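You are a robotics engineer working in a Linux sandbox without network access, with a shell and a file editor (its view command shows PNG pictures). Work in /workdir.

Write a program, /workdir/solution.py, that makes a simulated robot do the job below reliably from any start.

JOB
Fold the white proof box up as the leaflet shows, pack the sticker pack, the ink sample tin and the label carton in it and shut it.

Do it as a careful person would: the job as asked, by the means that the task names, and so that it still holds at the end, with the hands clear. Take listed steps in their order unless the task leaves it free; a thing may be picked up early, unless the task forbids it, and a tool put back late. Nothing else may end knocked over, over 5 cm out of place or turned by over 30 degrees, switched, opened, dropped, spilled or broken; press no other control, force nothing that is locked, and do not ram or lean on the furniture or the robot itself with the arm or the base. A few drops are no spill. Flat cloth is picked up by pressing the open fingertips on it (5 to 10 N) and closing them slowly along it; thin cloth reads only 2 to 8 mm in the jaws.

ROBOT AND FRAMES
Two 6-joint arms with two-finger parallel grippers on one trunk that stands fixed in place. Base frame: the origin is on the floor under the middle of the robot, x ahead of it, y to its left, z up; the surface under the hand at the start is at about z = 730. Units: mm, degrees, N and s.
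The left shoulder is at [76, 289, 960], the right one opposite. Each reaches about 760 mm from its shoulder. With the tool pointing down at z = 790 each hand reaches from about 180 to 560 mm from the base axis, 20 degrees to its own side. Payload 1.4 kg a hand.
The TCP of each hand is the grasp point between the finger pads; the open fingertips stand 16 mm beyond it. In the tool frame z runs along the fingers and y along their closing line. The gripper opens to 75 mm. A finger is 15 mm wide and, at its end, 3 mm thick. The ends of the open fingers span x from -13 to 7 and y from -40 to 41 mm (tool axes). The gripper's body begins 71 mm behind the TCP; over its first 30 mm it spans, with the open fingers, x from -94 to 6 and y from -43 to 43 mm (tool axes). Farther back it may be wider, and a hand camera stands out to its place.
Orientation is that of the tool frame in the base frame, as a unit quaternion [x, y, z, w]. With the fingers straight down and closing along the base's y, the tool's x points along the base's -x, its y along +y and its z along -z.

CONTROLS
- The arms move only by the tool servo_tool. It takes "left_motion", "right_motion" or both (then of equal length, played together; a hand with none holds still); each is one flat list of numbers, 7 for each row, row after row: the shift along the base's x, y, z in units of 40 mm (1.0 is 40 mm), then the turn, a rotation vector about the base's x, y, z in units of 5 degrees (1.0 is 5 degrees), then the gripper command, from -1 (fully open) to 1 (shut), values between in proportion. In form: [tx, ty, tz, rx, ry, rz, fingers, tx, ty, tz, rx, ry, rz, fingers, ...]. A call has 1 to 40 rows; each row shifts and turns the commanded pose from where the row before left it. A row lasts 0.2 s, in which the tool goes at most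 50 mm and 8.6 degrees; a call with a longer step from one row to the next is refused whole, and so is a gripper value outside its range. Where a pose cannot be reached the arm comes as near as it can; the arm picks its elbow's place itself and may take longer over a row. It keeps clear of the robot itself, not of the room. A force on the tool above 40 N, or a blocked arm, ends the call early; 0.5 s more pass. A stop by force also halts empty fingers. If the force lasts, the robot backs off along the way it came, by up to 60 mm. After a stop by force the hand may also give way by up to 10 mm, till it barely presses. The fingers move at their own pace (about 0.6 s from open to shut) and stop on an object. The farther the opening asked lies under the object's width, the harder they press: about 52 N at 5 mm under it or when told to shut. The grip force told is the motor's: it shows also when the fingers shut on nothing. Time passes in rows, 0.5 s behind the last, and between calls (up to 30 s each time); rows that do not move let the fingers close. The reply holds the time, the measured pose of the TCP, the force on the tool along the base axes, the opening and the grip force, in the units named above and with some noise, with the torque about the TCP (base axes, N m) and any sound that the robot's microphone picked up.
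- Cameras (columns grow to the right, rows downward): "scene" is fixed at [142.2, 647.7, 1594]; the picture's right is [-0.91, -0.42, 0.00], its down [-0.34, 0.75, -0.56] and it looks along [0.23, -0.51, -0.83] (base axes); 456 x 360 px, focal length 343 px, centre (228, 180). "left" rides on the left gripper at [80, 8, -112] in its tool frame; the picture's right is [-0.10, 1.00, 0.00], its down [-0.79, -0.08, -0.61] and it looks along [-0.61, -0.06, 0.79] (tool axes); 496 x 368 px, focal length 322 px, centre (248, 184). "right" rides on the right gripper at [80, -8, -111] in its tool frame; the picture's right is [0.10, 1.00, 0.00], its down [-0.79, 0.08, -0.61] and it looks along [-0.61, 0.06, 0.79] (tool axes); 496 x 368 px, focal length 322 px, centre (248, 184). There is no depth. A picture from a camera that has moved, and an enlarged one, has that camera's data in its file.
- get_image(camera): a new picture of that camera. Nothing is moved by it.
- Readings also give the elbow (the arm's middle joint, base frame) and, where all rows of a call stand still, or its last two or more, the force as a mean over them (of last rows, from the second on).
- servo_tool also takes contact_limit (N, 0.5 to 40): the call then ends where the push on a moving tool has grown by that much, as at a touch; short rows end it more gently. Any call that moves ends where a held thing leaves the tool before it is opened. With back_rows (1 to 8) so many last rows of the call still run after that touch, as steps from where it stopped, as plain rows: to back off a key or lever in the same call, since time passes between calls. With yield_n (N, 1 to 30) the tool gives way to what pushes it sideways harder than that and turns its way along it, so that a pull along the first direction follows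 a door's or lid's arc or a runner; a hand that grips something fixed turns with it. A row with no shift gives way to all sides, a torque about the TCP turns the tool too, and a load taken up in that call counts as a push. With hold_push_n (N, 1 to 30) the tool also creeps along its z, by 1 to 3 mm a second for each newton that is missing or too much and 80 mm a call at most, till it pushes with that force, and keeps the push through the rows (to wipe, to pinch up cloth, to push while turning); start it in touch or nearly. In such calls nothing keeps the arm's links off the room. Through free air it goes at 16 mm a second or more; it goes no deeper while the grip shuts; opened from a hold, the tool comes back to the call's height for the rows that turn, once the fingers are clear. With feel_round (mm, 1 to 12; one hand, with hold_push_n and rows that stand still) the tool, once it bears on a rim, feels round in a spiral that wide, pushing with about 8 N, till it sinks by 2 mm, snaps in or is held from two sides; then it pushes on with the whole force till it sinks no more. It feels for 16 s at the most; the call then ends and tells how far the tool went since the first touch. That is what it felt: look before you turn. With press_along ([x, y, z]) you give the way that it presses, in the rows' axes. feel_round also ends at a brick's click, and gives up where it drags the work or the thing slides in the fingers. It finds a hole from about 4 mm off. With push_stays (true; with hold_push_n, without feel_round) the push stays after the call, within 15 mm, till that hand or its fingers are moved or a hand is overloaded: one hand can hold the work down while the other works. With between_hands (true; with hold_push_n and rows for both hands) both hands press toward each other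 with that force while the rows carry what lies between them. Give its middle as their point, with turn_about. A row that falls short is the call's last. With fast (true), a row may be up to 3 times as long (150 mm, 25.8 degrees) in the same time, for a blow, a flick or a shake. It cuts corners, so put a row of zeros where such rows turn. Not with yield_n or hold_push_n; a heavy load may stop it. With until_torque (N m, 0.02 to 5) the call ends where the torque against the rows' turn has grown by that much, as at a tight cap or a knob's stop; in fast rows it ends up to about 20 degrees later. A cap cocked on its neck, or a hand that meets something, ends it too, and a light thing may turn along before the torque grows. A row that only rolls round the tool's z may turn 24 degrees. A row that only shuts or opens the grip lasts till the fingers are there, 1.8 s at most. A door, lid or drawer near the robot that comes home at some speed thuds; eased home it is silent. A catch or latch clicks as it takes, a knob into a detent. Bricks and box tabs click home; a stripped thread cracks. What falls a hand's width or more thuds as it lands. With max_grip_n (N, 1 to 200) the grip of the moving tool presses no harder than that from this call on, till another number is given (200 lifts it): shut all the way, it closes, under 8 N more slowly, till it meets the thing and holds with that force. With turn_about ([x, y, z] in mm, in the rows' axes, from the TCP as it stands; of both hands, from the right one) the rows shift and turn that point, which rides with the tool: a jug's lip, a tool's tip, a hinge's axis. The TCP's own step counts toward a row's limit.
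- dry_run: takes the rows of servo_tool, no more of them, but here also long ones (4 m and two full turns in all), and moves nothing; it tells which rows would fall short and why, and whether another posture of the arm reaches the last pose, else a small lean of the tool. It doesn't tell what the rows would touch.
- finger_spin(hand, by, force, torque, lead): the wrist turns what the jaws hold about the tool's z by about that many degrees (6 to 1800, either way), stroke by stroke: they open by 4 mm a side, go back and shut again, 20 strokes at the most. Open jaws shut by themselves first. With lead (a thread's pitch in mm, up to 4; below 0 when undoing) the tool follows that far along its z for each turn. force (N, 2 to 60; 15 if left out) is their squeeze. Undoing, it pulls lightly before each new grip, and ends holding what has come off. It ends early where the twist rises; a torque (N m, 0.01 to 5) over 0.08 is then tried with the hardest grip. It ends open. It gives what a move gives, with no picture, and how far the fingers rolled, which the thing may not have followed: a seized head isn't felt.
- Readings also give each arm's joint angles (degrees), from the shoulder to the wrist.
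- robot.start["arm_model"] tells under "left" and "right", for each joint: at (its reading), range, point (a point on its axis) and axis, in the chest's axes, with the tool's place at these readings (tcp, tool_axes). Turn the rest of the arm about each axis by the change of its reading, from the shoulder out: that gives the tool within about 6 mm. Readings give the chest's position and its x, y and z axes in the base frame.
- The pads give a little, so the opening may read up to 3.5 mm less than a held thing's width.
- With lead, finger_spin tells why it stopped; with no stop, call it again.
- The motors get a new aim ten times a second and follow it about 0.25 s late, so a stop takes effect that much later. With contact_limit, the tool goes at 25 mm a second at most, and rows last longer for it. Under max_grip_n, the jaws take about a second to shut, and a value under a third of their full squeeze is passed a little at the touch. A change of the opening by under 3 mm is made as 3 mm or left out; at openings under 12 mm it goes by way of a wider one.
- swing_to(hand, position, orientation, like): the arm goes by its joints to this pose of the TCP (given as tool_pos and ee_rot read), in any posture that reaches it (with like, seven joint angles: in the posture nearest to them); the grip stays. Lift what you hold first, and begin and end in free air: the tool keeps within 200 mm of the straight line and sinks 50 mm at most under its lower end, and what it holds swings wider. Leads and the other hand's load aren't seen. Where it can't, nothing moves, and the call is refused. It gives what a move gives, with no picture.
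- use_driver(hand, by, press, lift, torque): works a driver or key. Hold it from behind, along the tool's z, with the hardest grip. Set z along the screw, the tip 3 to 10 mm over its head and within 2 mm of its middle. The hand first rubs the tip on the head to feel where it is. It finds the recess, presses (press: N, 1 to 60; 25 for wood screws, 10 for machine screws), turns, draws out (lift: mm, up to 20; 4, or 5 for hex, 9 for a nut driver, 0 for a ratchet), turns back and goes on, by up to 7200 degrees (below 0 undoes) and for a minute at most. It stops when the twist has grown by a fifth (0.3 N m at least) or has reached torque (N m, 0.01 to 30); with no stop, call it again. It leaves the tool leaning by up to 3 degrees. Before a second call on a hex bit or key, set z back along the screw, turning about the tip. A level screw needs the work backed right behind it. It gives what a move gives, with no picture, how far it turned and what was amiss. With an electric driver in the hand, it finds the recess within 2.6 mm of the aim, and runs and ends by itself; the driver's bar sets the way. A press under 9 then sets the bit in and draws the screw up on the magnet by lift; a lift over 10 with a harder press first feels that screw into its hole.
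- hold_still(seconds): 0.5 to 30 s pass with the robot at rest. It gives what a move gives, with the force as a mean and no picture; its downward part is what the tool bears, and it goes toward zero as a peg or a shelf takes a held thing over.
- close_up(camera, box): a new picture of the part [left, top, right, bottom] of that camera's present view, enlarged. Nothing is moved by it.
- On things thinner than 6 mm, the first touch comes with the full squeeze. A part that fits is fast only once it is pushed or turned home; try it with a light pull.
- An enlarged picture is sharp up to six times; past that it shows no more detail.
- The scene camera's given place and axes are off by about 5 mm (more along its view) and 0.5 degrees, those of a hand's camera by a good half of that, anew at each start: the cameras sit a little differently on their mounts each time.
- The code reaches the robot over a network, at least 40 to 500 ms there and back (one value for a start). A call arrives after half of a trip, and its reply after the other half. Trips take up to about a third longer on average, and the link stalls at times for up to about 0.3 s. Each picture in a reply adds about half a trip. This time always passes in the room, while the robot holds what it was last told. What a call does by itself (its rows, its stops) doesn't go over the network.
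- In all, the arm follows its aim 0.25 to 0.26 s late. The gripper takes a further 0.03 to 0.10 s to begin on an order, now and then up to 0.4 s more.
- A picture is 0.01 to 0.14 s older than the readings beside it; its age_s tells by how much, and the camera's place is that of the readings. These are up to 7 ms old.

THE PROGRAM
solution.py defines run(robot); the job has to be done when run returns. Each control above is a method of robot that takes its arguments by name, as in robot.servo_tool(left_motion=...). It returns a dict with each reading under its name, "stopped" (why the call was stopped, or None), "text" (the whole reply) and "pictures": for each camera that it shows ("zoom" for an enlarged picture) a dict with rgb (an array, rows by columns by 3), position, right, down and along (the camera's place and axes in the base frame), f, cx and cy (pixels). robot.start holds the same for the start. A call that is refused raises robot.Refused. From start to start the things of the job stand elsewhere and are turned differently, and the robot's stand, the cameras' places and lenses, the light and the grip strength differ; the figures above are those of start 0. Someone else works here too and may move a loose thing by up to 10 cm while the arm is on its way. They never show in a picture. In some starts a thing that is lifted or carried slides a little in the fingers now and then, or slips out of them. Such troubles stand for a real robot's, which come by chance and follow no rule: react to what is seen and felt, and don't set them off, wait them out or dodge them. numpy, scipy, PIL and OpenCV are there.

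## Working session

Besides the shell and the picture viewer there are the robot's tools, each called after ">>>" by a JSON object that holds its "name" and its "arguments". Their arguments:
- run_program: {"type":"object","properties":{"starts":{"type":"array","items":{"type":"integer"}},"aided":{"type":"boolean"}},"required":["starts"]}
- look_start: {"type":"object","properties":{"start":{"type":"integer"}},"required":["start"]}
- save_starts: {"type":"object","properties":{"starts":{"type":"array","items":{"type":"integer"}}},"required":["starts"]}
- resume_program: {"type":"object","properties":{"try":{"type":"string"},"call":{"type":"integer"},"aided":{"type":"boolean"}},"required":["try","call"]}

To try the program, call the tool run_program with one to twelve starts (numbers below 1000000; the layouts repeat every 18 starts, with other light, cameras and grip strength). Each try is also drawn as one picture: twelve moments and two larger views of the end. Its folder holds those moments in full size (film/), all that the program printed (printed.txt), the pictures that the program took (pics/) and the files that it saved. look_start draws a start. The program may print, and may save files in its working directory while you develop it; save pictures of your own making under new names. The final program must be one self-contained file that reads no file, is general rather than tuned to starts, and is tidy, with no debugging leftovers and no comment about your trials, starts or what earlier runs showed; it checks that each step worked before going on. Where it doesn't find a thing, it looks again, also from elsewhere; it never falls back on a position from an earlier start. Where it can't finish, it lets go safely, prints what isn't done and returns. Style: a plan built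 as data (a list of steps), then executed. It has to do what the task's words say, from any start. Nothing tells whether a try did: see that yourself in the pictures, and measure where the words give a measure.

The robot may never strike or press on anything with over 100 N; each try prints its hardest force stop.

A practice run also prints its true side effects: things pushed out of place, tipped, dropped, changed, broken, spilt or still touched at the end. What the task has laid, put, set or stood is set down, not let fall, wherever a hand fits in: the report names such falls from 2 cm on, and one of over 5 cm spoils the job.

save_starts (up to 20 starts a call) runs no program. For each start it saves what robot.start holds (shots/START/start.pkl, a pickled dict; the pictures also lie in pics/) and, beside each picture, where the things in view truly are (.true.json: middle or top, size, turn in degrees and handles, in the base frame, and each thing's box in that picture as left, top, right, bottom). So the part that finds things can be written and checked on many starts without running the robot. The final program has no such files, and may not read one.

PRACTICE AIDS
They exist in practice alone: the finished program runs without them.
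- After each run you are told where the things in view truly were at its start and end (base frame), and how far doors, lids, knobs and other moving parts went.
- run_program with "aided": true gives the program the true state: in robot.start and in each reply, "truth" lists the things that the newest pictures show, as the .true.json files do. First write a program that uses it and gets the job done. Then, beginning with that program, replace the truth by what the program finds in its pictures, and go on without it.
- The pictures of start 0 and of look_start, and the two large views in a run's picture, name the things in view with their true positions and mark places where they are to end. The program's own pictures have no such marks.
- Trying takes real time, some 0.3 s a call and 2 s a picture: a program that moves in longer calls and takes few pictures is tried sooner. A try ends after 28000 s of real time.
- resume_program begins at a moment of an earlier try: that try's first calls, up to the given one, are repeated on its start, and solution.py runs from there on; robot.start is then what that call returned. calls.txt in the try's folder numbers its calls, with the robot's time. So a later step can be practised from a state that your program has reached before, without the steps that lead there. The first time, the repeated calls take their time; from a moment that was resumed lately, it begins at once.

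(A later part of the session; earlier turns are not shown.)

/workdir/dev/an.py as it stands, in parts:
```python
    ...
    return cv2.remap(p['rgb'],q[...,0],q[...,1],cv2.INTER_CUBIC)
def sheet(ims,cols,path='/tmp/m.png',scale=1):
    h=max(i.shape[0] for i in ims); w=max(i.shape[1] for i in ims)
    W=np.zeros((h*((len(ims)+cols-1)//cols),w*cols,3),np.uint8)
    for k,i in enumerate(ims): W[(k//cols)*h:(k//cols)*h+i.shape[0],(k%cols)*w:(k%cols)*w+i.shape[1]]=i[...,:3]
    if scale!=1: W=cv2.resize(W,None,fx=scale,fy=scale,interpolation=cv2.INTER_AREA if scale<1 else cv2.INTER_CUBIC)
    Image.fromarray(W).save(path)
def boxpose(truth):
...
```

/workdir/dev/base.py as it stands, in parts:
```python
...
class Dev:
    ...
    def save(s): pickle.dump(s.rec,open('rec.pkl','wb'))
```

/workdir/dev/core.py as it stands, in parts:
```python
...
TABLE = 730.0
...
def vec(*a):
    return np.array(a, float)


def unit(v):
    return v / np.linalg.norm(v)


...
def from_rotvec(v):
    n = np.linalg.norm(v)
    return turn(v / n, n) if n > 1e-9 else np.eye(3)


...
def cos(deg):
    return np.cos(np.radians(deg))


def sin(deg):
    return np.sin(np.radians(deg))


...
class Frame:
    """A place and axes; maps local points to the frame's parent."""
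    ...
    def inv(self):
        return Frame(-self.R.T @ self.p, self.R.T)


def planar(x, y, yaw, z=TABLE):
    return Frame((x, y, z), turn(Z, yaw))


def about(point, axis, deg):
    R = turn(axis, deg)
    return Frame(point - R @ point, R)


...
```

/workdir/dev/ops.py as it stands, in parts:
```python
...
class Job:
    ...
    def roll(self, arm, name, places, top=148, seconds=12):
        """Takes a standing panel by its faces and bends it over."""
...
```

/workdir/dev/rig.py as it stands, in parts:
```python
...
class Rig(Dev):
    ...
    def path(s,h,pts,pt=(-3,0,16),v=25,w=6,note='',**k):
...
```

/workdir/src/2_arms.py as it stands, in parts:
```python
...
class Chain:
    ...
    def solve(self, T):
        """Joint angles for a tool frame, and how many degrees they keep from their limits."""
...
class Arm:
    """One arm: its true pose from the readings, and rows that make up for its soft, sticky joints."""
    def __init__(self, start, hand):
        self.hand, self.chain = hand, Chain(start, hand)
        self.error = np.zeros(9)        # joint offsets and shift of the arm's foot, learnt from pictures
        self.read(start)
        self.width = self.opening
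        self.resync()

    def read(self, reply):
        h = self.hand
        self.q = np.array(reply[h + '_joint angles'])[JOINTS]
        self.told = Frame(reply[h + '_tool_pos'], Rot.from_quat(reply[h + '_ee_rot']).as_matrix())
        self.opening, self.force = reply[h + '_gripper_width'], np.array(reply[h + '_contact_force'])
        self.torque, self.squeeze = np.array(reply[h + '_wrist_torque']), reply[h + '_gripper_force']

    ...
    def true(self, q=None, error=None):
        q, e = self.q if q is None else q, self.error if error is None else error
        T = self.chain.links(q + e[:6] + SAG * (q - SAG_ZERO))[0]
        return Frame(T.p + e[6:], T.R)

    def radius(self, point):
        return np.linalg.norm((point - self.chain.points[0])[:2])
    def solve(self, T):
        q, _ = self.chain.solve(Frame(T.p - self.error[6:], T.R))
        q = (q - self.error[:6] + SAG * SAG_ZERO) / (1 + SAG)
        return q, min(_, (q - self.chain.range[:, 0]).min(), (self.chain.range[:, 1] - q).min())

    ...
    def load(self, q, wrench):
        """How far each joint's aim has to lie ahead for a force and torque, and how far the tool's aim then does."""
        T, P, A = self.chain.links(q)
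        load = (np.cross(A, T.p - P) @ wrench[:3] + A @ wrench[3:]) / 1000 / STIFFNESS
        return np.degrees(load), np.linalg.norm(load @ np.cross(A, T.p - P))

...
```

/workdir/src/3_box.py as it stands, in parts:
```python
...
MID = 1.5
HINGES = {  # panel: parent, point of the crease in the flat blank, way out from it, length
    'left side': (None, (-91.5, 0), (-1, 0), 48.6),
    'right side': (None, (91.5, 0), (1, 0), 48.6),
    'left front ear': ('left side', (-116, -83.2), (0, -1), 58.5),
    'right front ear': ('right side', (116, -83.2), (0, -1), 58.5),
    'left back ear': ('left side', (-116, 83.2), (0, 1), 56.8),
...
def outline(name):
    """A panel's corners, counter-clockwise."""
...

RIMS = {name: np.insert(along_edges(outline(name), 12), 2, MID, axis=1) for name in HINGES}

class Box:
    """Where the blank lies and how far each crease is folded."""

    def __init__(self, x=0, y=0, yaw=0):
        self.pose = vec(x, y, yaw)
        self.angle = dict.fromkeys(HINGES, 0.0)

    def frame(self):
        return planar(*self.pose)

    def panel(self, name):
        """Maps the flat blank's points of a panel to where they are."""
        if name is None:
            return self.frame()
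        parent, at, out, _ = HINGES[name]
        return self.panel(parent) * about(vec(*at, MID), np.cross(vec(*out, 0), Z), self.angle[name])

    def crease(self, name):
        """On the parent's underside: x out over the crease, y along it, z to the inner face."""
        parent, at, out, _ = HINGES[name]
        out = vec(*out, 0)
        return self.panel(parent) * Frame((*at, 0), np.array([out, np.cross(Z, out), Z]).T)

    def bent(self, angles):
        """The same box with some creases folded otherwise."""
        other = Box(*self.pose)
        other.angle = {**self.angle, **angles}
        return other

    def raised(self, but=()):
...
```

```bash
cd /workdir; for r in runs/006*; do ls -la --time-style=full-iso $r | grep -e solution -e rec.pkl; tail -n1 $r/calls.txt; done; for r in runs/05[1-9]* runs/06* runs/07*; do a=$(stat -c %Y $r/solution.py); b=$(stat -c %Y $r/rec.pkl); echo "$r $((b-a))s real; $(tail -n1 $r/calls.txt | cut -c1-20) $(grep -o "drive(J.*" $r/solution.py | grep -o "'0.*")"; done; df -h /workdir | tail -1
```

```text
-rw-r--r--  1 agent agent 28747922 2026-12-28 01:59:59.750289247 +0000 rec.pkl
-rw-r--r--  1 agent agent     1498 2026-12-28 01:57:56.599863933 +0000 solution.py
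160 196.5 s get_image
-rw-r--r--  1 agent agent 28745263 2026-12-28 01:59:53.178288970 +0000 rec.pkl
-rw-r--r--  1 agent agent     1498 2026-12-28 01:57:57.032870033 +0000 solution.py
160 201.4 s get_image
runs/051_start13 136s real; 241 462.8 s get_imag '049_start13',206))
runs/052_start13 291s real; 313 639.4 s close_up '051_start13',241))
runs/053_start13 135s real; 278 567.5 s get_imag '052_start13',271))
runs/054_start13 171s real; 342 688.8 s close_up '053_start13',278))
runs/055_start13 92s real; 326 633.7 s servo_to '054_start13',293))
runs/056_start13 142s real; 356 727.0 s hold_sti '052_start13',248))
runs/057_start13 143s real; 302 608.1 s get_imag '052_start13',248))
runs/058_start13 281s real; 387 746.8 s get_imag '057_start13',302))
runs/059_start13 278s real; 406 758.3 s get_imag '057_start13',253))
runs/060_start13 43s real; 292 520.0 s servo_to '057_start13',253))
runs/061_start13 364s real; 465 849.6 s get_imag '057_start13',253))
runs/062_start13 360s real; 507 889.0 s servo_to '061_start13',465))
runs/063_start13 423s real; 449 863.4 s get_imag '057_start13',253))
runs/064_start13 213s real; 397 777.5 s close_up '058_start13',343))
runs/065_start13 143s real; 400 790.0 s hold_sti '064_start13',390))
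runs/066_start13 225s real; 491 885.6 s close_up '064_start13',390))
runs/067_start13 277s real; 446 881.9 s servo_to '064_start13',385))
runs/068_start13 263s real; 497 935.0 s close_up '067_start13',446))
runs/069_start13 389s real; 488 961.2 s servo_to '058_start13',343))
runs/070_start13 513s real; 541 1044.5 s close_u '069_start13',442))
runs/071_start13 191s real; 543 1046.7 s close_u '070_start13',486))
runs/072_start13 128s real; 561 1060.8 s close_u '071_start13',506))
runs/073_start13 134s real; 579 1085.8 s close_u '071_start13',506))
/dev/vda        252G  2.7G   79G   4% /
```

```bash
cd /workdir; cat > src/0_head.py <<'E'
"""Folds the white proof box as its leaflet shows, packs the three things in it and shuts it."""
from itertools import product

import cv2
import numpy as np
from scipy.optimize import least_squares
from scipy.spatial.transform import Rotation as Rot
E
python3 - <<'E'
p='/workdir/src/2_arms.py'; s=open(p).read()
s=s.replace("""        self.error = np.zeros(9)        # joint offsets and shift of the arm's foot, learnt from pictures
        self.read(start)
""","""        self.error = np.zeros(15)       # joint offsets, shift of the foot, shift and turn of the camera; learnt from pictures
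        self.read(start)
        p = start['pictures'][hand]
        axes = Rot.from_matrix(np.array([p['right'], p['down'], p['along']]).T).as_matrix()
        self.mount = self.told.inv() * Frame(p['position'], axes)
""")
s=s.replace("""        return Frame(T.p + e[6:], T.R)

""","""        return Frame(T.p + e[6:9], T.R)

    def camera(self, q, error=None):
        e = self.error if error is None else error
        return self.true(q, e) * Frame(self.mount.p + e[9:12], self.mount.R @ from_rotvec(e[12:]))

""")
s=s.replace("self.error[6:], T.R))","self.error[6:9], T.R))")
open(p,'w').write(s)
p='/workdir/src/3_box.py'; s=open(p).read()
s=s.replace("""RIMS = {name""","""def lineage(name):
    \"\"\"The creases that carry a panel.\"\"\"
    return [] if name is None else [name, *lineage(HINGES[name][0])]


PANELS = [None, *HINGES]
CARRIES = np.array([[hinge in lineage(name) for hinge in HINGES] for name in PANELS])
RIMS = {name""")
open(p,'w').write(s)
E
cat > src/4_vision.py <<'E'
# ---------------------------------------------------------------- seeing the box

SLOT = [(31.5, -81.3), (31.5, -76.7), (68, -76.7), (68, -81.3)]
SHEET_CORNER, SHEET_SCALE = vec(-150, -200), 4


def draw_sheet():
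    """The flat blank as a raster of panel numbers, 255 where there is no card."""
    sheet = np.full((550 * SHEET_SCALE, 300 * SHEET_SCALE), 255, np.uint8)
    for i, name in enumerate(PANELS):
        cv2.fillPoly(sheet, [np.int32(np.rint((outline(name) - SHEET_CORNER) * SHEET_SCALE))], i)
    return sheet


SHEET = draw_sheet()


def panel_at(points):
    i = np.clip(np.rint((points[..., :2] - SHEET_CORNER) * SHEET_SCALE), 0, np.array(SHEET.shape[::-1]) - 1).astype(int)
    return SHEET[i[..., 1], i[..., 0]]


def edge_samples():
    """Spots along the blank's cut edges and creases: panel, place, way out of the panel, and whether it is a crease."""
    found = []
    loops = [*((i, outline(name)) for i, name in enumerate(PANELS)), (0, np.array(SLOT)), (0, np.array(SLOT)[::-1] * (-1, 1))]
    for i, corners in loops:
        for a, b in zip(corners, np.roll(corners, -1, 0)):
            n, out = int(np.linalg.norm(b - a) / 5), unit(b - a)[::-1] * (1, -1)
            for spot in a + (b - a) * (np.arange(n)[:, None] + .5) / max(n, 1):
                beside = panel_at(spot + out)
                crease = i > 0 and beside == PANELS.index(HINGES[PANELS[i]][0])
                if crease or beside in (255, i):
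                    found.append((i, *spot, MID, *out, 0, crease))
    found = np.array(found)
    return found[:, 0].astype(int), found[:, 1:4], found[:, 4:7], found[:, 7] > 0


EDGE_PANEL, EDGE_SPOT, EDGE_OUT, EDGE_CREASE = edge_samples()


def marks(box, picture):
    """The box's edges that a camera should see: places, tangents (dark on their left), panels, and whether the dark side is known."""
    frames, eye = [box.panel(name) for name in PANELS], picture.camera.p
    R, origin = np.array([F.R for F in frames]), np.array([F.p for F in frames])
    spot = np.einsum('nij,nj->ni', R[EDGE_PANEL], EDGE_SPOT) + origin[EDGE_PANEL]
    out, up = np.einsum('nij,nj->ni', R[EDGE_PANEL], EDGE_OUT), R[EDGE_PANEL, :, 2]
    ray = eye - spot
    far = np.linalg.norm(ray, axis=1)
    facing, ahead = (ray * up).sum(1) / far, (ray * out).sum(1) / far
    face = np.where(facing > 0, 1, -1)[:, None] * up
    cut = ~EDGE_CREASE & (2 * MID * ahead * picture.f / far > .7)
    folded = vec(0, *box.angle.values())[EDGE_PANEL] > 35
    near = np.where(EDGE_CREASE, folded & (np.abs(facing) > .15), cut | (np.abs(facing) > .1))
    beyond = cut & (2 * MID * ahead * picture.f / far > 1.6) & (spot[:, 2] > TABLE + 6)
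    inward = np.where(EDGE_CREASE & (facing > 0), MID, 0)[:, None] * out
    P = np.r_[(spot + MID * face - inward)[near], (spot - MID * face)[beyond]]
    dark = np.r_[np.where(cut[:, None], -face, out)[near], face[beyond]]
    T = np.cross(up, out)
    T = np.r_[T[near], T[beyond]]
    T *= np.sign((np.cross(P - eye, T) * dark).sum(1))[:, None]
    panel = np.r_[EDGE_PANEL[near], EDGE_PANEL[beyond]]
    signed = np.r_[(cut | (~EDGE_CREASE & (face[:, 2] > .85)))[near], beyond[beyond]]

    local, lens = np.einsum('pji,pnj->pni', R, P - origin[:, None]), np.einsum('pji,pj->pi', R, eye - origin)[:, None]
    index, hidden = np.arange(len(PANELS))[:, None], False
    for level in (0, 2 * MID):
        t = (level - local[..., 2]) / (lens[..., 2] - local[..., 2] + 1e-9)
        hit = panel_at(local + t[..., None] * (lens - local)) == index
        hidden |= (hit & (t > .004) & (t < 1) & (index != panel)).any(0)
    return P[~hidden], T[~hidden], panel[~hidden], signed[~hidden]


def sample(image, at):
    return cv2.remap(image, at[..., 0].astype(np.float32), at[..., 1].astype(np.float32), cv2.INTER_LINEAR)


class Picture:
    """A hand camera's picture, its edges, and where the camera was."""

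    def __init__(self, arm, picture):
        self.arm, self.q, self.camera = arm, arm.q.copy(), arm.camera(arm.q)
        self.rgb, self.f, self.centre = picture['rgb'], picture['f'], vec(picture['cx'], picture['cy']) - .5
        grey = self.rgb.min(2).astype(np.float32)
        robot = np.uint8(cv2.GaussianBlur(grey, (0, 0), 1.5) < .36 * np.percentile(grey, 90))
        robot = cv2.dilate(cv2.morphologyEx(robot, cv2.MORPH_OPEN, np.ones((9, 9))), np.ones((11, 11)))
        self.clear = np.pad(np.float32(robot == 0)[2:-2, 2:-2], 2)
        shade = np.log(cv2.GaussianBlur(grey, (0, 0), .8) + 10)
        self.slope = np.dstack([cv2.Sobel(shade, cv2.CV_32F, *d) * self.clear / 8 for d in ((1, 0), (0, 1))])
        self.spread = {}

    def pixels(self, points):
        d = (points - self.camera.p) @ self.camera.R
        return self.centre + self.f * d[..., :2] / np.maximum(d[..., 2:], 1e-3)

    def normals(self, P, T):
        n = np.cross(P - self.camera.p, T) @ self.camera.R[:, :2]
        return n / np.linalg.norm(n, axis=-1, keepdims=True)

    def shows(self, points):
        return sample(self.clear, np.clip(self.pixels(points), -9, 999)[None])[0] > .99

    def evidence(self, P, T, signed, reach):
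        """How much better than by chance edges run within so many pixels of these marks."""
        if reach not in self.spread:
            gx, gy = np.moveaxis(self.slope, 2, 0)
            strong = [np.clip((-gx * cos(a) - gy * sin(a) - np.abs(gx * sin(a) - gy * cos(a)) - .006) / .025, 0, 1) for a in np.arange(16) * 22.5]
            strong += [np.maximum(a, b) for a, b in zip(strong[:8], strong[8:])]
            wide = [cv2.blur(cv2.dilate(np.float32(s), np.ones((reach | 1,) * 2)), (reach | 1,) * 2) for s in strong]
            self.spread[reach] = np.float16([(w - cv2.blur(w, (8 * reach + 15,) * 2) - .15) * self.clear for w in wide])
        at = np.clip(np.rint(self.pixels(P)), 0, np.array(self.clear.shape[::-1]) - 1).astype(int)
        n = self.normals(P, T)
        k = np.rint(np.arctan2(n[..., 1], n[..., 0]) * 8 / np.pi).astype(int) % 16
        return self.spread[reach][np.where(signed, k, 16 + k % 8), at[..., 1], at[..., 0]].sum(-1, dtype=float)

    def match(self, P, T, signed, reach):
        """For each mark: the image normal, how many pixels along it the edge lies, and how plain that edge is."""
        n, steps = self.normals(P, T), np.arange(-reach - .5, reach + .6, .5)
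        g = sample(self.slope, self.pixels(P)[:, None] + steps[:, None] * n[:, None])
        across, along = -(g * n[:, None]).sum(2), g[..., 0] * n[:, 1:] - g[..., 1] * n[:, :1]
        rise = np.where(signed[:, None], across, np.abs(across)) - .7 * np.abs(along)
        peak = (rise[:, 1:-1] >= rise[:, :-2]) & (rise[:, 1:-1] >= rise[:, 2:])
        k = 1 + (peak * np.minimum(rise, .03 + .1 * rise)[:, 1:-1] * (1 - .5 * (steps[1:-1] / reach) ** 2)).argmax(1)
        before, top, after = (rise[np.arange(len(k)), k + d] for d in (-1, 0, 1))
        offset = steps[k] + .25 * np.clip((after - before) / np.maximum(2 * top - before - after, 1e-6), -1, 1)
        return n, offset, np.clip((top - .006) / .02, 0, 1) * peak.any(1)


def search_pose(box, pictures, span, swing, step, but=(), keep=1):
    """The best poses of the box within a span of millimetres and a swing of degrees."""
    grid = np.arange(-span, span + .1, step)
    shifts = np.array([(x, y, 0) for x in grid for y in grid])
    loose = CARRIES[:, [name in but for name in HINGES]].any(1)
    rated = []
    for yaw in np.arange(-swing, swing + .1, step / 2.5):
        trial, score = box.moved(box.pose + (0, 0, yaw)), 0
        for picture in pictures:
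            P, T, panel, signed = marks(trial, picture)
            use = np.flatnonzero(~loose[panel])[::1 + int(step > 3) + int(step > 6)]
            reach = int(round(1.5 * step * picture.f / np.linalg.norm(picture.camera.p - box.frame().p)))
            score = score + picture.evidence(P[use] + shifts[:, None], T[use], signed[use], min(reach, 15))
        rated += [(score[i], trial.pose + shifts[i]) for i in np.argsort(-score)[:keep]]
    best = []
    for _, pose in sorted(rated, key=lambda r: -r[0]):
        if len(best) < keep and all(np.linalg.norm((pose - other) * (1, 1, 2.5)) > 3 * step for other in best):
            best.append(pose)
    return best


def search_angles(box, pictures, options):
    """The one among these settings of creases that the pictures bear out best."""
    def score(angles):
        trial = box.bent(angles)
        return sum(picture.evidence(P, T, signed, 3) for picture in pictures for P, T, _, signed in [marks(trial, picture)])
    return max(options, key=score)


class Fit:
    """The box's pose and angles and the cameras' places, refined until the model's edges lie on the pictures'."""

    def __init__(self, box, pictures, pose=(8, 8, 3), angles=0, camera=(1.2, .25), reaches=(5, 4, 3, 2, 2)):
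        self.box, self.pictures = box.moved(box.pose), pictures
        cameras, size = [picture.camera for picture in pictures], 3 + len(HINGES)
        prior = np.r_[pose, np.broadcast_to(angles, len(HINGES)), np.tile(np.repeat(camera, 3), len(pictures))].clip(1e-3) ** -2.
        x = np.zeros(len(prior))
        for reach in reaches:
            self.rows = [self.equations(picture, reach) for picture in pictures]
            J = np.concatenate([np.c_[Jb, np.kron(np.eye(len(pictures))[i], Jc)] for i, (Jb, Jc, *_) in enumerate(self.rows)])
            offset, plain, self.panel = (np.concatenate([row[k] for row in self.rows]) for k in (2, 3, 4))
            step = np.zeros_like(x)
            for _ in range(4):
                weight = .5 * plain / (1 + ((offset - J @ step) / (.3 * reach)) ** 2) ** 2
                H = J.T @ (J * weight[:, None]) + np.diag(prior)
                step = np.linalg.solve(H, J.T @ (weight * offset) - prior * x)
            x += step
            self.box = box.moved(box.pose + x[:3]).bent({name: box.angle[name] + a for name, a in zip(HINGES, x[3:size])})
            for picture, C, d in zip(pictures, cameras, x[size:].reshape(-1, 6)):
                picture.camera = C * Frame(d[:3], from_rotvec(d[3:]))
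        self.matched = plain * (np.abs(offset - J @ step) < 1.2)
        self.information, self.doubt = H[-6:, -6:], np.sqrt(np.diag(np.linalg.inv(H)))
        self.cameras = [picture.camera for picture in pictures]
        for picture, C in zip(pictures, cameras):
            picture.camera = C

    def equations(self, picture, reach):
        """How each mark's pixel moves with the box and with the camera, where its edge is seen, how plainly, and its panel."""
        P, T, panel, signed = marks(self.box, picture)
        seen = picture.shows(P)
        if not seen.any():
            return np.zeros((0, 3 + len(HINGES))), np.zeros((0, 6)), np.zeros(0), np.zeros(0), np.zeros(0, int)
        P, T, panel, signed = P[seen], T[seen], panel[seen], signed[seen]
        n, offset, plain = picture.match(P, T, signed, reach)
        d = (P - picture.camera.p) @ picture.camera.R
        local = picture.f * np.c_[n, -(n * d[:, :2]).sum(1) / d[:, 2]] / d[:, 2:]
        g = local @ picture.camera.R.T
        creases = [self.box.crease(name) for name in HINGES]
        turns = np.array([(np.cross(-C.R[:, 1], P - C(MID * Z)) * g).sum(1) for C in creases]).T * CARRIES[panel]
        yaw = (np.cross(Z, P - self.box.frame().p) * g).sum(1)
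        return np.c_[g[:, :2], np.radians(np.c_[yaw, turns])], -np.c_[local, np.radians(np.cross(d, local))], offset, plain, panel

    def share(self, name=None):
        """The share of the marks in view that lie on edges: of the whole box, or of what a crease carries."""
        own = np.ones(len(self.panel), bool) if name is None else CARRIES[self.panel, list(HINGES).index(name)]
        return self.matched[own].sum() / (own.sum() + 5)
E
python3 - <<'E'
p='/workdir/src/3_box.py'; s=open(p).read()
s=s.replace('''    def bent(self, angles):
        """The same box with some creases folded otherwise."""
        other = Box(*self.pose)
        other.angle = {**self.angle, **angles}
        return other
''','''    def moved(self, pose):
        return Box(pose, self.angle)

    def bent(self, angles):
        return Box(self.pose, {**self.angle, **angles})
''')
s=s.replace('''    def __init__(self, x=0, y=0, yaw=0):
        self.pose = vec(x, y, yaw)
        self.angle = dict.fromkeys(HINGES, 0.0)

    def frame(self):
        return planar(*self.pose)
''','''    def __init__(self, pose, angle=None):
        self.pose, self.angle = vec(*pose), angle or dict.fromkeys(HINGES, 0.0)
        self.panels = {None: planar(*pose)}

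    def frame(self):
        return self.panels[None]
''')
s=s.replace('''        if name is None:
            return self.frame()
        parent, at, out, _ = HINGES[name]
        return self.panel(parent) * about(vec(*at, MID), np.cross(vec(*out, 0), Z), self.angle[name])
''','''        if name not in self.panels:
            parent, at, out, _ = HINGES[name]
            self.panels[name] = self.panel(parent) * about(vec(*at, MID), (out[1], -out[0], 0), self.angle[name])
        return self.panels[name]
''')
s=s.replace("np.array([out, np.cross(Z, out), Z]).T","np.array([out, (-out[1], out[0], 0), Z]).T")
open(p,'w').write(s)
E
cat > dev/lib.py <<'E'
"""the source modules loaded into one namespace, plus drawing helpers"""
import glob,pickle,json,sys,time,os
for _f in sorted(glob.glob('/workdir/src/[0-9]*.py')): exec(compile(open(_f).read(),_f,'exec'))
from PIL import Image
np.set_printoptions(precision=1,suppress=True,linewidth=200)
def sheet(ims,cols,path='/tmp/m.png',scale=1):
    h=max(i.shape[0] for i in ims); w=max(i.shape[1] for i in ims)
    W=np.zeros((h*((len(ims)+cols-1)//cols),w*cols,3),np.uint8)
    for k,i in enumerate(ims): W[(k//cols)*h:(k//cols)*h+i.shape[0],(k%cols)*w:(k%cols)*w+i.shape[1]]=i[...,:3]
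    if scale!=1: W=cv2.resize(W,None,fx=scale,fy=scale,interpolation=cv2.INTER_AREA if scale<1 else cv2.INTER_CUBIC)
    Image.fromarray(W).save(path)
def overlay(box,p,cam=None,label='',k=1):
    old=p.camera
    if cam: p.camera=cam
    im=cv2.resize(np.ascontiguousarray(p.rgb),None,fx=k,fy=k,interpolation=cv2.INTER_CUBIC); P,T,pan,sg=marks(box,p); v=p.shows(P)
    if v.any():
        n,o,w=p.match(P[v],T[v],sg[v],2)
        for q,good in zip(p.pixels(P[v]),(w>.5)&(abs(o)<1.2)): cv2.circle(im,tuple(np.int32((q+.5)*k*16-8)),14,(0,200,0) if good else (255,0,0),-1,cv2.LINE_AA,4)
    cv2.putText(im,label,(4,im.shape[0]-8),0,.6,(255,255,0),2); p.camera=old
    return im
def true_pose(truth):
    import an; o,y=an.boxpose(truth); return vec(o[0],o[1],y)
E
cat > /tmp/t1.py <<'E'
import sys; sys.path.insert(0,'/workdir/dev')
import core
from lib import *
CAL=pickle.load(open('/workdir/dev/cal2.pkl','rb'))
st=pickle.load(open('/workdir/shots/13/start.pkl','rb'))
arms={h:Arm(st,h) for h in('left','right')}
for h,a in arms.items(): a.error=np.array(CAL[13,h])
def L(r): return pickle.load(open(glob.glob(f'/workdir/runs/{r:03d}*/rec.pkl')[0],'rb'))
ims=[]
for r,i in ((44,3),(44,12),(44,14),(44,16),(49,0),(57,0),(58,6),(69,3),(69,13)):
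    x=L(r)[i]; a=arms[x['cam']]; a.q=x['q'][x['cam']]; t=time.time(); p=Picture(a,x['pic']); b=Box(x['box'].pose,x['box'].angle)
    f=Fit(b,[p],angles=3)
    print(r,i,f.box.pose-b.pose,'share %.2f'%f.share(),len(f.panel),np.array(list(f.box.angle.values()))-np.array(list(b.angle.values())),'%.2f s'%(time.time()-t))
    ims.append(overlay(f.box,p,f.cameras[0],f'{r}/{i}'))
sheet(ims,3)
E
python3 /tmp/t1.py
```

```text
44 3 [-1.6  0.1 -0.4] share 0.90 99 [ 0.5 -0.6  0.   0.   0.7  0.2  0.   0.   0.   0.   0.5  0.   0.  -0.8] 0.03 s
44 12 [-0.9  1.  -0.2] share 0.80 195 [ 1.6 -0.7  0.   0.1  1.8  0.3  0.3  0.   0.   0.5 -0.   0.   0.   0.4] 0.03 s
44 14 [-2.6 -1.2  0.8] share 0.42 166 [ 0.   0.   0.  -0.   0.  -0.3  0.   0.   0.   0.6  1.1  0.   0.   0.3] 0.03 s
44 16 [-1.4 -1.1 -0.1] share 0.64 148 [ 3.   1.1 -0.2  0.5  0.  -0.1  2.7 -0.1 -0.4  0.   0.   0.   0.   0. ] 0.03 s
49 0 [-1.9 -0.2 -0.3] share 0.63 131 [ 1.9  0.1  0.1  0.   1.9  0.1 -0.2 -1.6 -1.2  0.   0.   0.   0.   0. ] 0.03 s
57 0 [ 0.9 -1.5 -0.6] share 0.03 32 [ 0.   0.   0.   0.   0.   0.   0.   0.   0.  -0.2 -0.4 -0.   0.   0.3] 0.03 s
58 6 [-0.7  0.3 -0.1] share 0.03 32 [0.  0.  0.  0.  0.  0.  0.  0.  0.  0.2 0.4 0.  0.  0.4] 0.03 s
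69 3 [-2.4  1.8 -0.4] share 0.48 91 [ 0.   0.   0.   0.   0.   0.   0.   0.   0.  -0.6 -1.1  0.4  0.   0.4] 0.03 s
69 13 [-0.2 -2.3  0.1] share 0.42 118 [ 0.   0.6  0.   0.   0.  -0.5  0.   0.   0.  -0.9 -0.1  0.3  0.   1.6] 0.03 s
```

View /tmp/m.png

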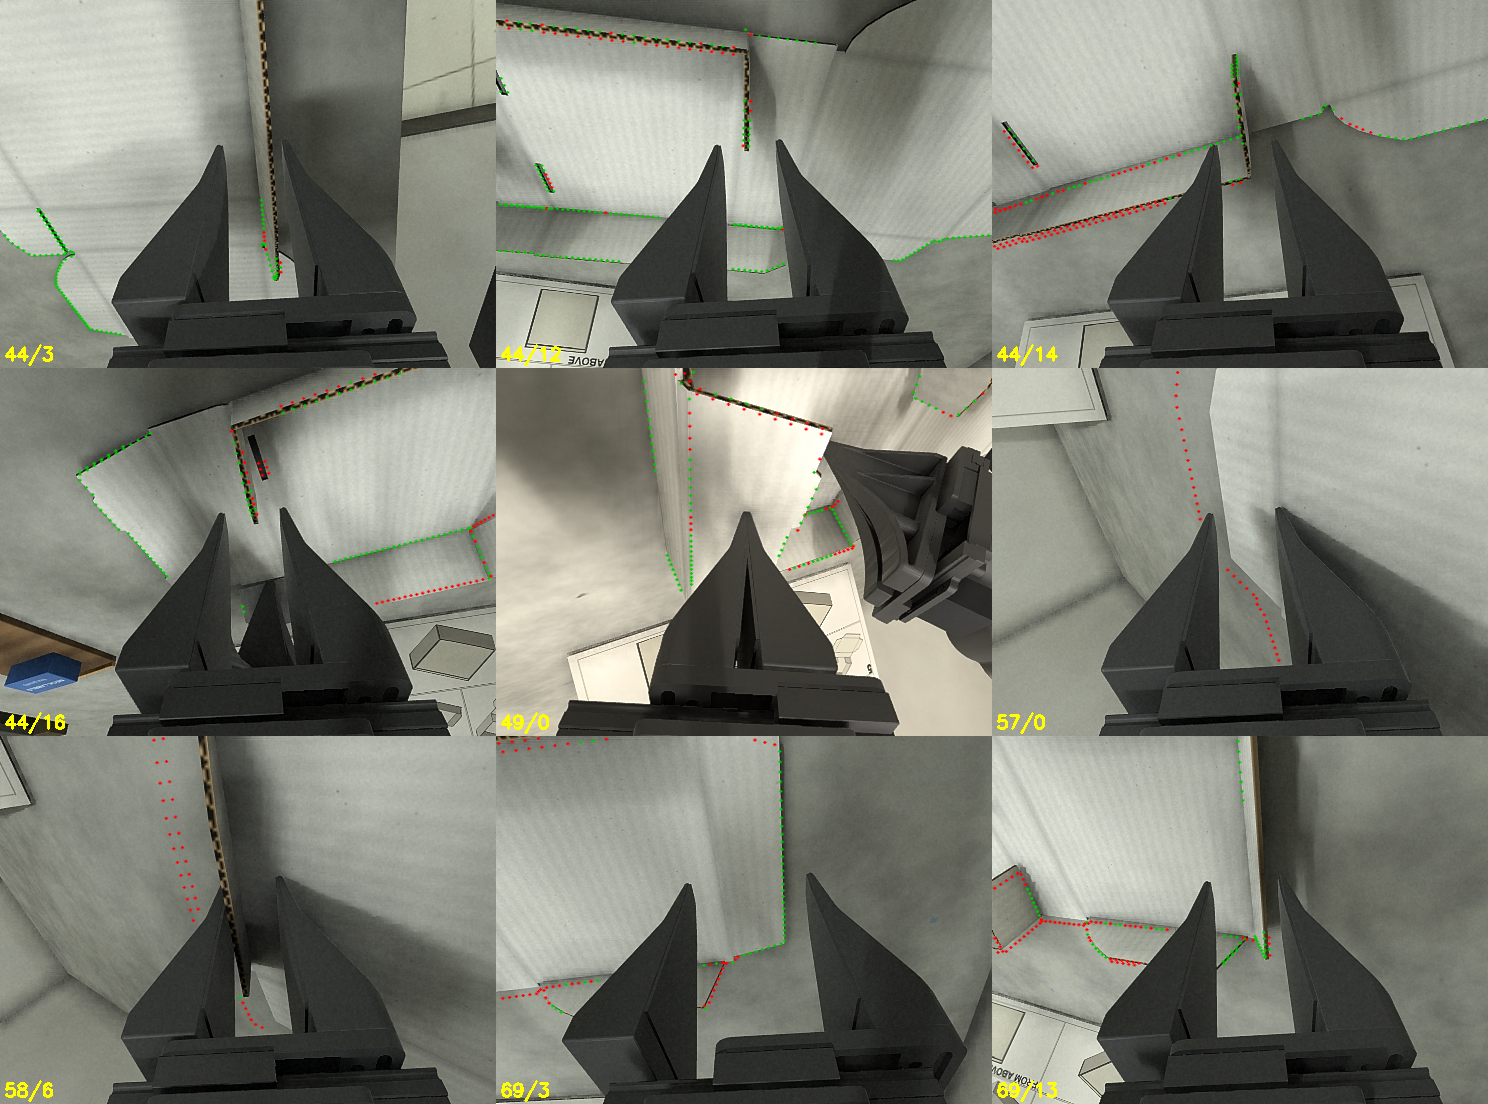

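```bash
cd /workdir; cat runs/*/log.txt | grep '!!' | sed -E 's/^ *!! [0-9]+ //; s/[0-9.]+/N/g' | cut -c1-330 | sort | uniq -c | sort -rn | head -30; grep -h "out of reach" runs/*/log.txt | head -5 | cut -c1-400; grep -h "dry" runs/*/log.txt | grep -v every | sed -E 's/[0-9.]+/N/g' | sort | uniq -c | sort -rn | head -8
```

```text
     12 stopped in row N (left hand): the arm was blocked (hand on something outside); the commanded pose is now the measured one
     11 stopped in row N (left hand): the arm was blocked (hand on something outside); the commanded pose is now the measured one stopped in row N (left hand): the arm was blocked (hand on something outside); the commanded pose is now the measured one
      5 stopped in row N (left hand): the force on the tool passed its limit at N N (the readings are from after the stop); the commanded pose is now the measured one stopped in row N (left hand): the force on the tool passed its limit at N N (the readings are from after the stop); the commanded pose is now the measured one
      5 right hand out of reach, approached as far as the arm can: row N (row N: the arm would meet the other arm; short by N mm and N degrees)
      5 None right hand out of reach, approached as far as the arm can: row N (row N: the arm would meet the other arm; short by N mm and N degrees)
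      4 stopped in row N (left hand): the force on the tool passed its limit at N N (the readings are from after the stop); the commanded pose is now the measured one
      4 left hand out of reach, approached as far as the arm can: row N (row N: the arm would meet the robot's body; short by N mm and N degrees)
      4 left hand out of reach, approached as far as the arm can: row N (row N: the arm would meet the other arm; short by N mm and N degrees)
      3 stopped in row N (right hand): the held thing left the tool; the commanded pose is now the measured one
      2 stopped in row N (left hand): the held thing left the tool; the commanded pose is now the measured one stopped in row N (left hand): the held thing left the tool; the commanded pose is now the measured one
      2 None right hand out of reach, approached as far as the arm can: row N (row N: the arm would meet the robot's body; short by N mm and N degrees)
      1 the left forearm leant on something, up to N N stopped in row N (left hand): the arm was blocked; the commanded pose is now the measured one
      1 the left forearm leant on something, up to N N
      1 stopped in row N (left hand): the arm was blocked; the commanded pose is now the measured one stopped in row N (left hand): the arm was blocked; the commanded pose is now the measured one
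      1 right hand out of reach, approached as far as the arm can: row N (row N: the arm would meet the robot's body; short by N mm and N degrees)
      1 right hand out of reach, approached as far as the arm can: row N (row N: joint N at its end (N is at the shoulder); short by N mm and N degrees)
      1 heard: click, click
l t 28.1 cmd [380. 140. 950.] err [-16.4 -11.6 -27.9] [  0.4 -20.4  -0. ] F [-2.9, 0.4, 0.0] w 74.9  left hand out of reach, approached as far as the arm can: row 8 (row 8: joint 4 at its end (1 is at the shoulder); short by 13.0 mm and 7.0 degrees)
1 r  aim [ 20. -30.  60.] at [  21.  -119.5  108.1] F [-0.5 -1.7  0.4] w 0.0  right hand out of reach, approached as far as the arm can: row 10 (row 10: the arm would meet the other arm; short by 11.0 mm and 3.0 degrees)
2 r  aim [ 20. -30.  15.] at [  20.7 -101.4   86.1] F [-0.7 -2.2  0.5] w 0.0  right hand out of reach, approached as far as the arm can: row 2 (row 2: the arm would meet the other arm; short by 12.0 mm and 0.0 degrees)
3 r  aim [ 20. -30. -10.] at [  19.9 -101.2   84. ] F [-1.  -2.1  0.9] w 0.0  right hand out of reach, approached as far as the arm can: row 3 (row 3: the arm would meet the other arm; short by 3.0 mm and 0.0 degrees)
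4 r  aim [  19.9 -101.2   84. ] at [  19.9 -101.2   84. ] F [-1.1 -2.2  0.3] w 0.0  right hand out of reach, approached as far as the arm can: row 1 (row 1: the arm would meet the robot's body; short by 0.0 mm and 0.0 degrees)
      1    dry left hand would fall short: row N, N, N, N, N, N (row N: the arm would meet the other arm; short by N mm and N degrees; no clear posture reaches 
      1    dry left hand would fall short: row N, N, N, N, N, N (row N: the arm would meet the other arm; short by N mm and N degrees; another posture of the ar
      1    dry left hand would fall short: row N, N, N, N, N (row N: the arm would meet the other arm; short by N mm and N degrees; another posture of the arm
      1    dry left hand would fall short: row N, N, N (row N: joint N at its end (N is at the shoulder); short by N mm and N degrees; no clear posture reache
```

```bash
cd /workdir; cat >> src/4_vision.py <<'E'


def sight(box, picture, span, swing, step):
    """Looks for the flat blank with a camera whose place is only roughly known; None if it is not there."""
    fits = [Fit(box.moved(pose), [picture], pose=(0, 0, 0), camera=(15, 3), reaches=(12, 9, 7, 5, 4, 3, 2, 2))
            for pose in search_pose(box, [picture], span, swing, step, keep=6)]
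    best = max(fits, key=lambda fit: fit.matched.sum() * fit.share())
    return best if best.share() > .6 and best.matched.sum() > 50 else None


ERROR_SIZES = vec(.5, .7, .7, 4, 4, 4, 15, 8, 8, 3, 3, 2, .3, .3, .3)


def calibrate(arms, pose, sightings):
    """Sets the arms' errors so that all sightings agree on one pose of the blank, and returns that pose."""
    slack = np.diag(np.repeat((.35, .08), 3) ** 2)
    weights = [np.linalg.cholesky(np.linalg.inv(np.linalg.inv(fit.information) + slack)).T for fit in sightings]
    seen = [fit.box.frame().inv() * fit.cameras[0] for fit in sightings]

    def misfit(x):
        errors, blank, out = x[3:].reshape(len(arms), -1), planar(*x[:3]), []
        for fit, W, C in zip(sightings, weights, seen):
            picture = fit.pictures[0]
            D = (blank * C).inv() * picture.arm.camera(picture.q, errors[arms.index(picture.arm)])
            r = W @ np.r_[D.p, np.degrees((D.R - D.R.T)[[2, 0, 1], [1, 2, 0]] / 2)]
            out.append(r / (1 + r @ r / 16) ** .25)
        return np.r_[np.concatenate(out), (errors / ERROR_SIZES).ravel()]
    x = least_squares(misfit, np.r_[pose, np.concatenate([arm.error for arm in arms])], x_scale=np.r_[9, 9, 2, np.tile(ERROR_SIZES, len(arms))], max_nfev=12).x
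    for arm, error in zip(arms, x[3:].reshape(len(arms), -1)):
        arm.error = error
    return x[:3]
E
cat > /tmp/t2.py <<'E'
import sys; sys.path.insert(0,'/workdir/dev')
from lib import *
for s in range(0,18,2):
    st=pickle.load(open(f'/workdir/shots/{s}/start.pkl','rb')); tr=json.load(open(f'/workdir/shots/{s}/pics/000_scene.true.json'))['things']
    a=Arm(st,'left'); p=Picture(a,st['pictures']['left']); t=time.time()
    f=sight(Box((420,100,0)),p,250,180,10)
    print(s,true_pose(tr),f and (f.box.pose,round(f.share(),2),int(f.matched.sum())),'%.1f s'%(time.time()-t))
E
python3 /tmp/t2.py
```

```text
0 [343.9 165.8  32. ] (array([340., 170.,  32.]), np.float64(0.97), 181) 5.6 s
2 [322.4  91.2 -19.5] (array([330.,  60., -16.]), np.float64(0.96), 171) 4.7 s
4 [451.  147.1  -9.9] (array([470., 110.,  -8.]), np.float64(0.98), 291) 4.5 s
6 [366.4 137.   -0.1] (array([380., 130.,  -4.]), np.float64(0.97), 244) 4.5 s
8 [425.4 292.9   4.9] (array([430., 290.,   4.]), np.float64(0.98), 251) 4.6 s
10 [381.7 142.5   3.5] (array([380., 170.,   4.]), np.float64(0.98), 226) 4.6 s
12 [481.5 124.8  35.9] (array([480., 120.,  40.]), np.float64(0.97), 284) 4.8 s
14 [484.  164.9 -13. ] (array([480., 180., -16.]), np.float64(0.97), 254) 4.6 s
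16 [453.6 100.1 -11.6] (array([450., 100., -12.]), np.float64(0.98), 286) 4.8 s
```

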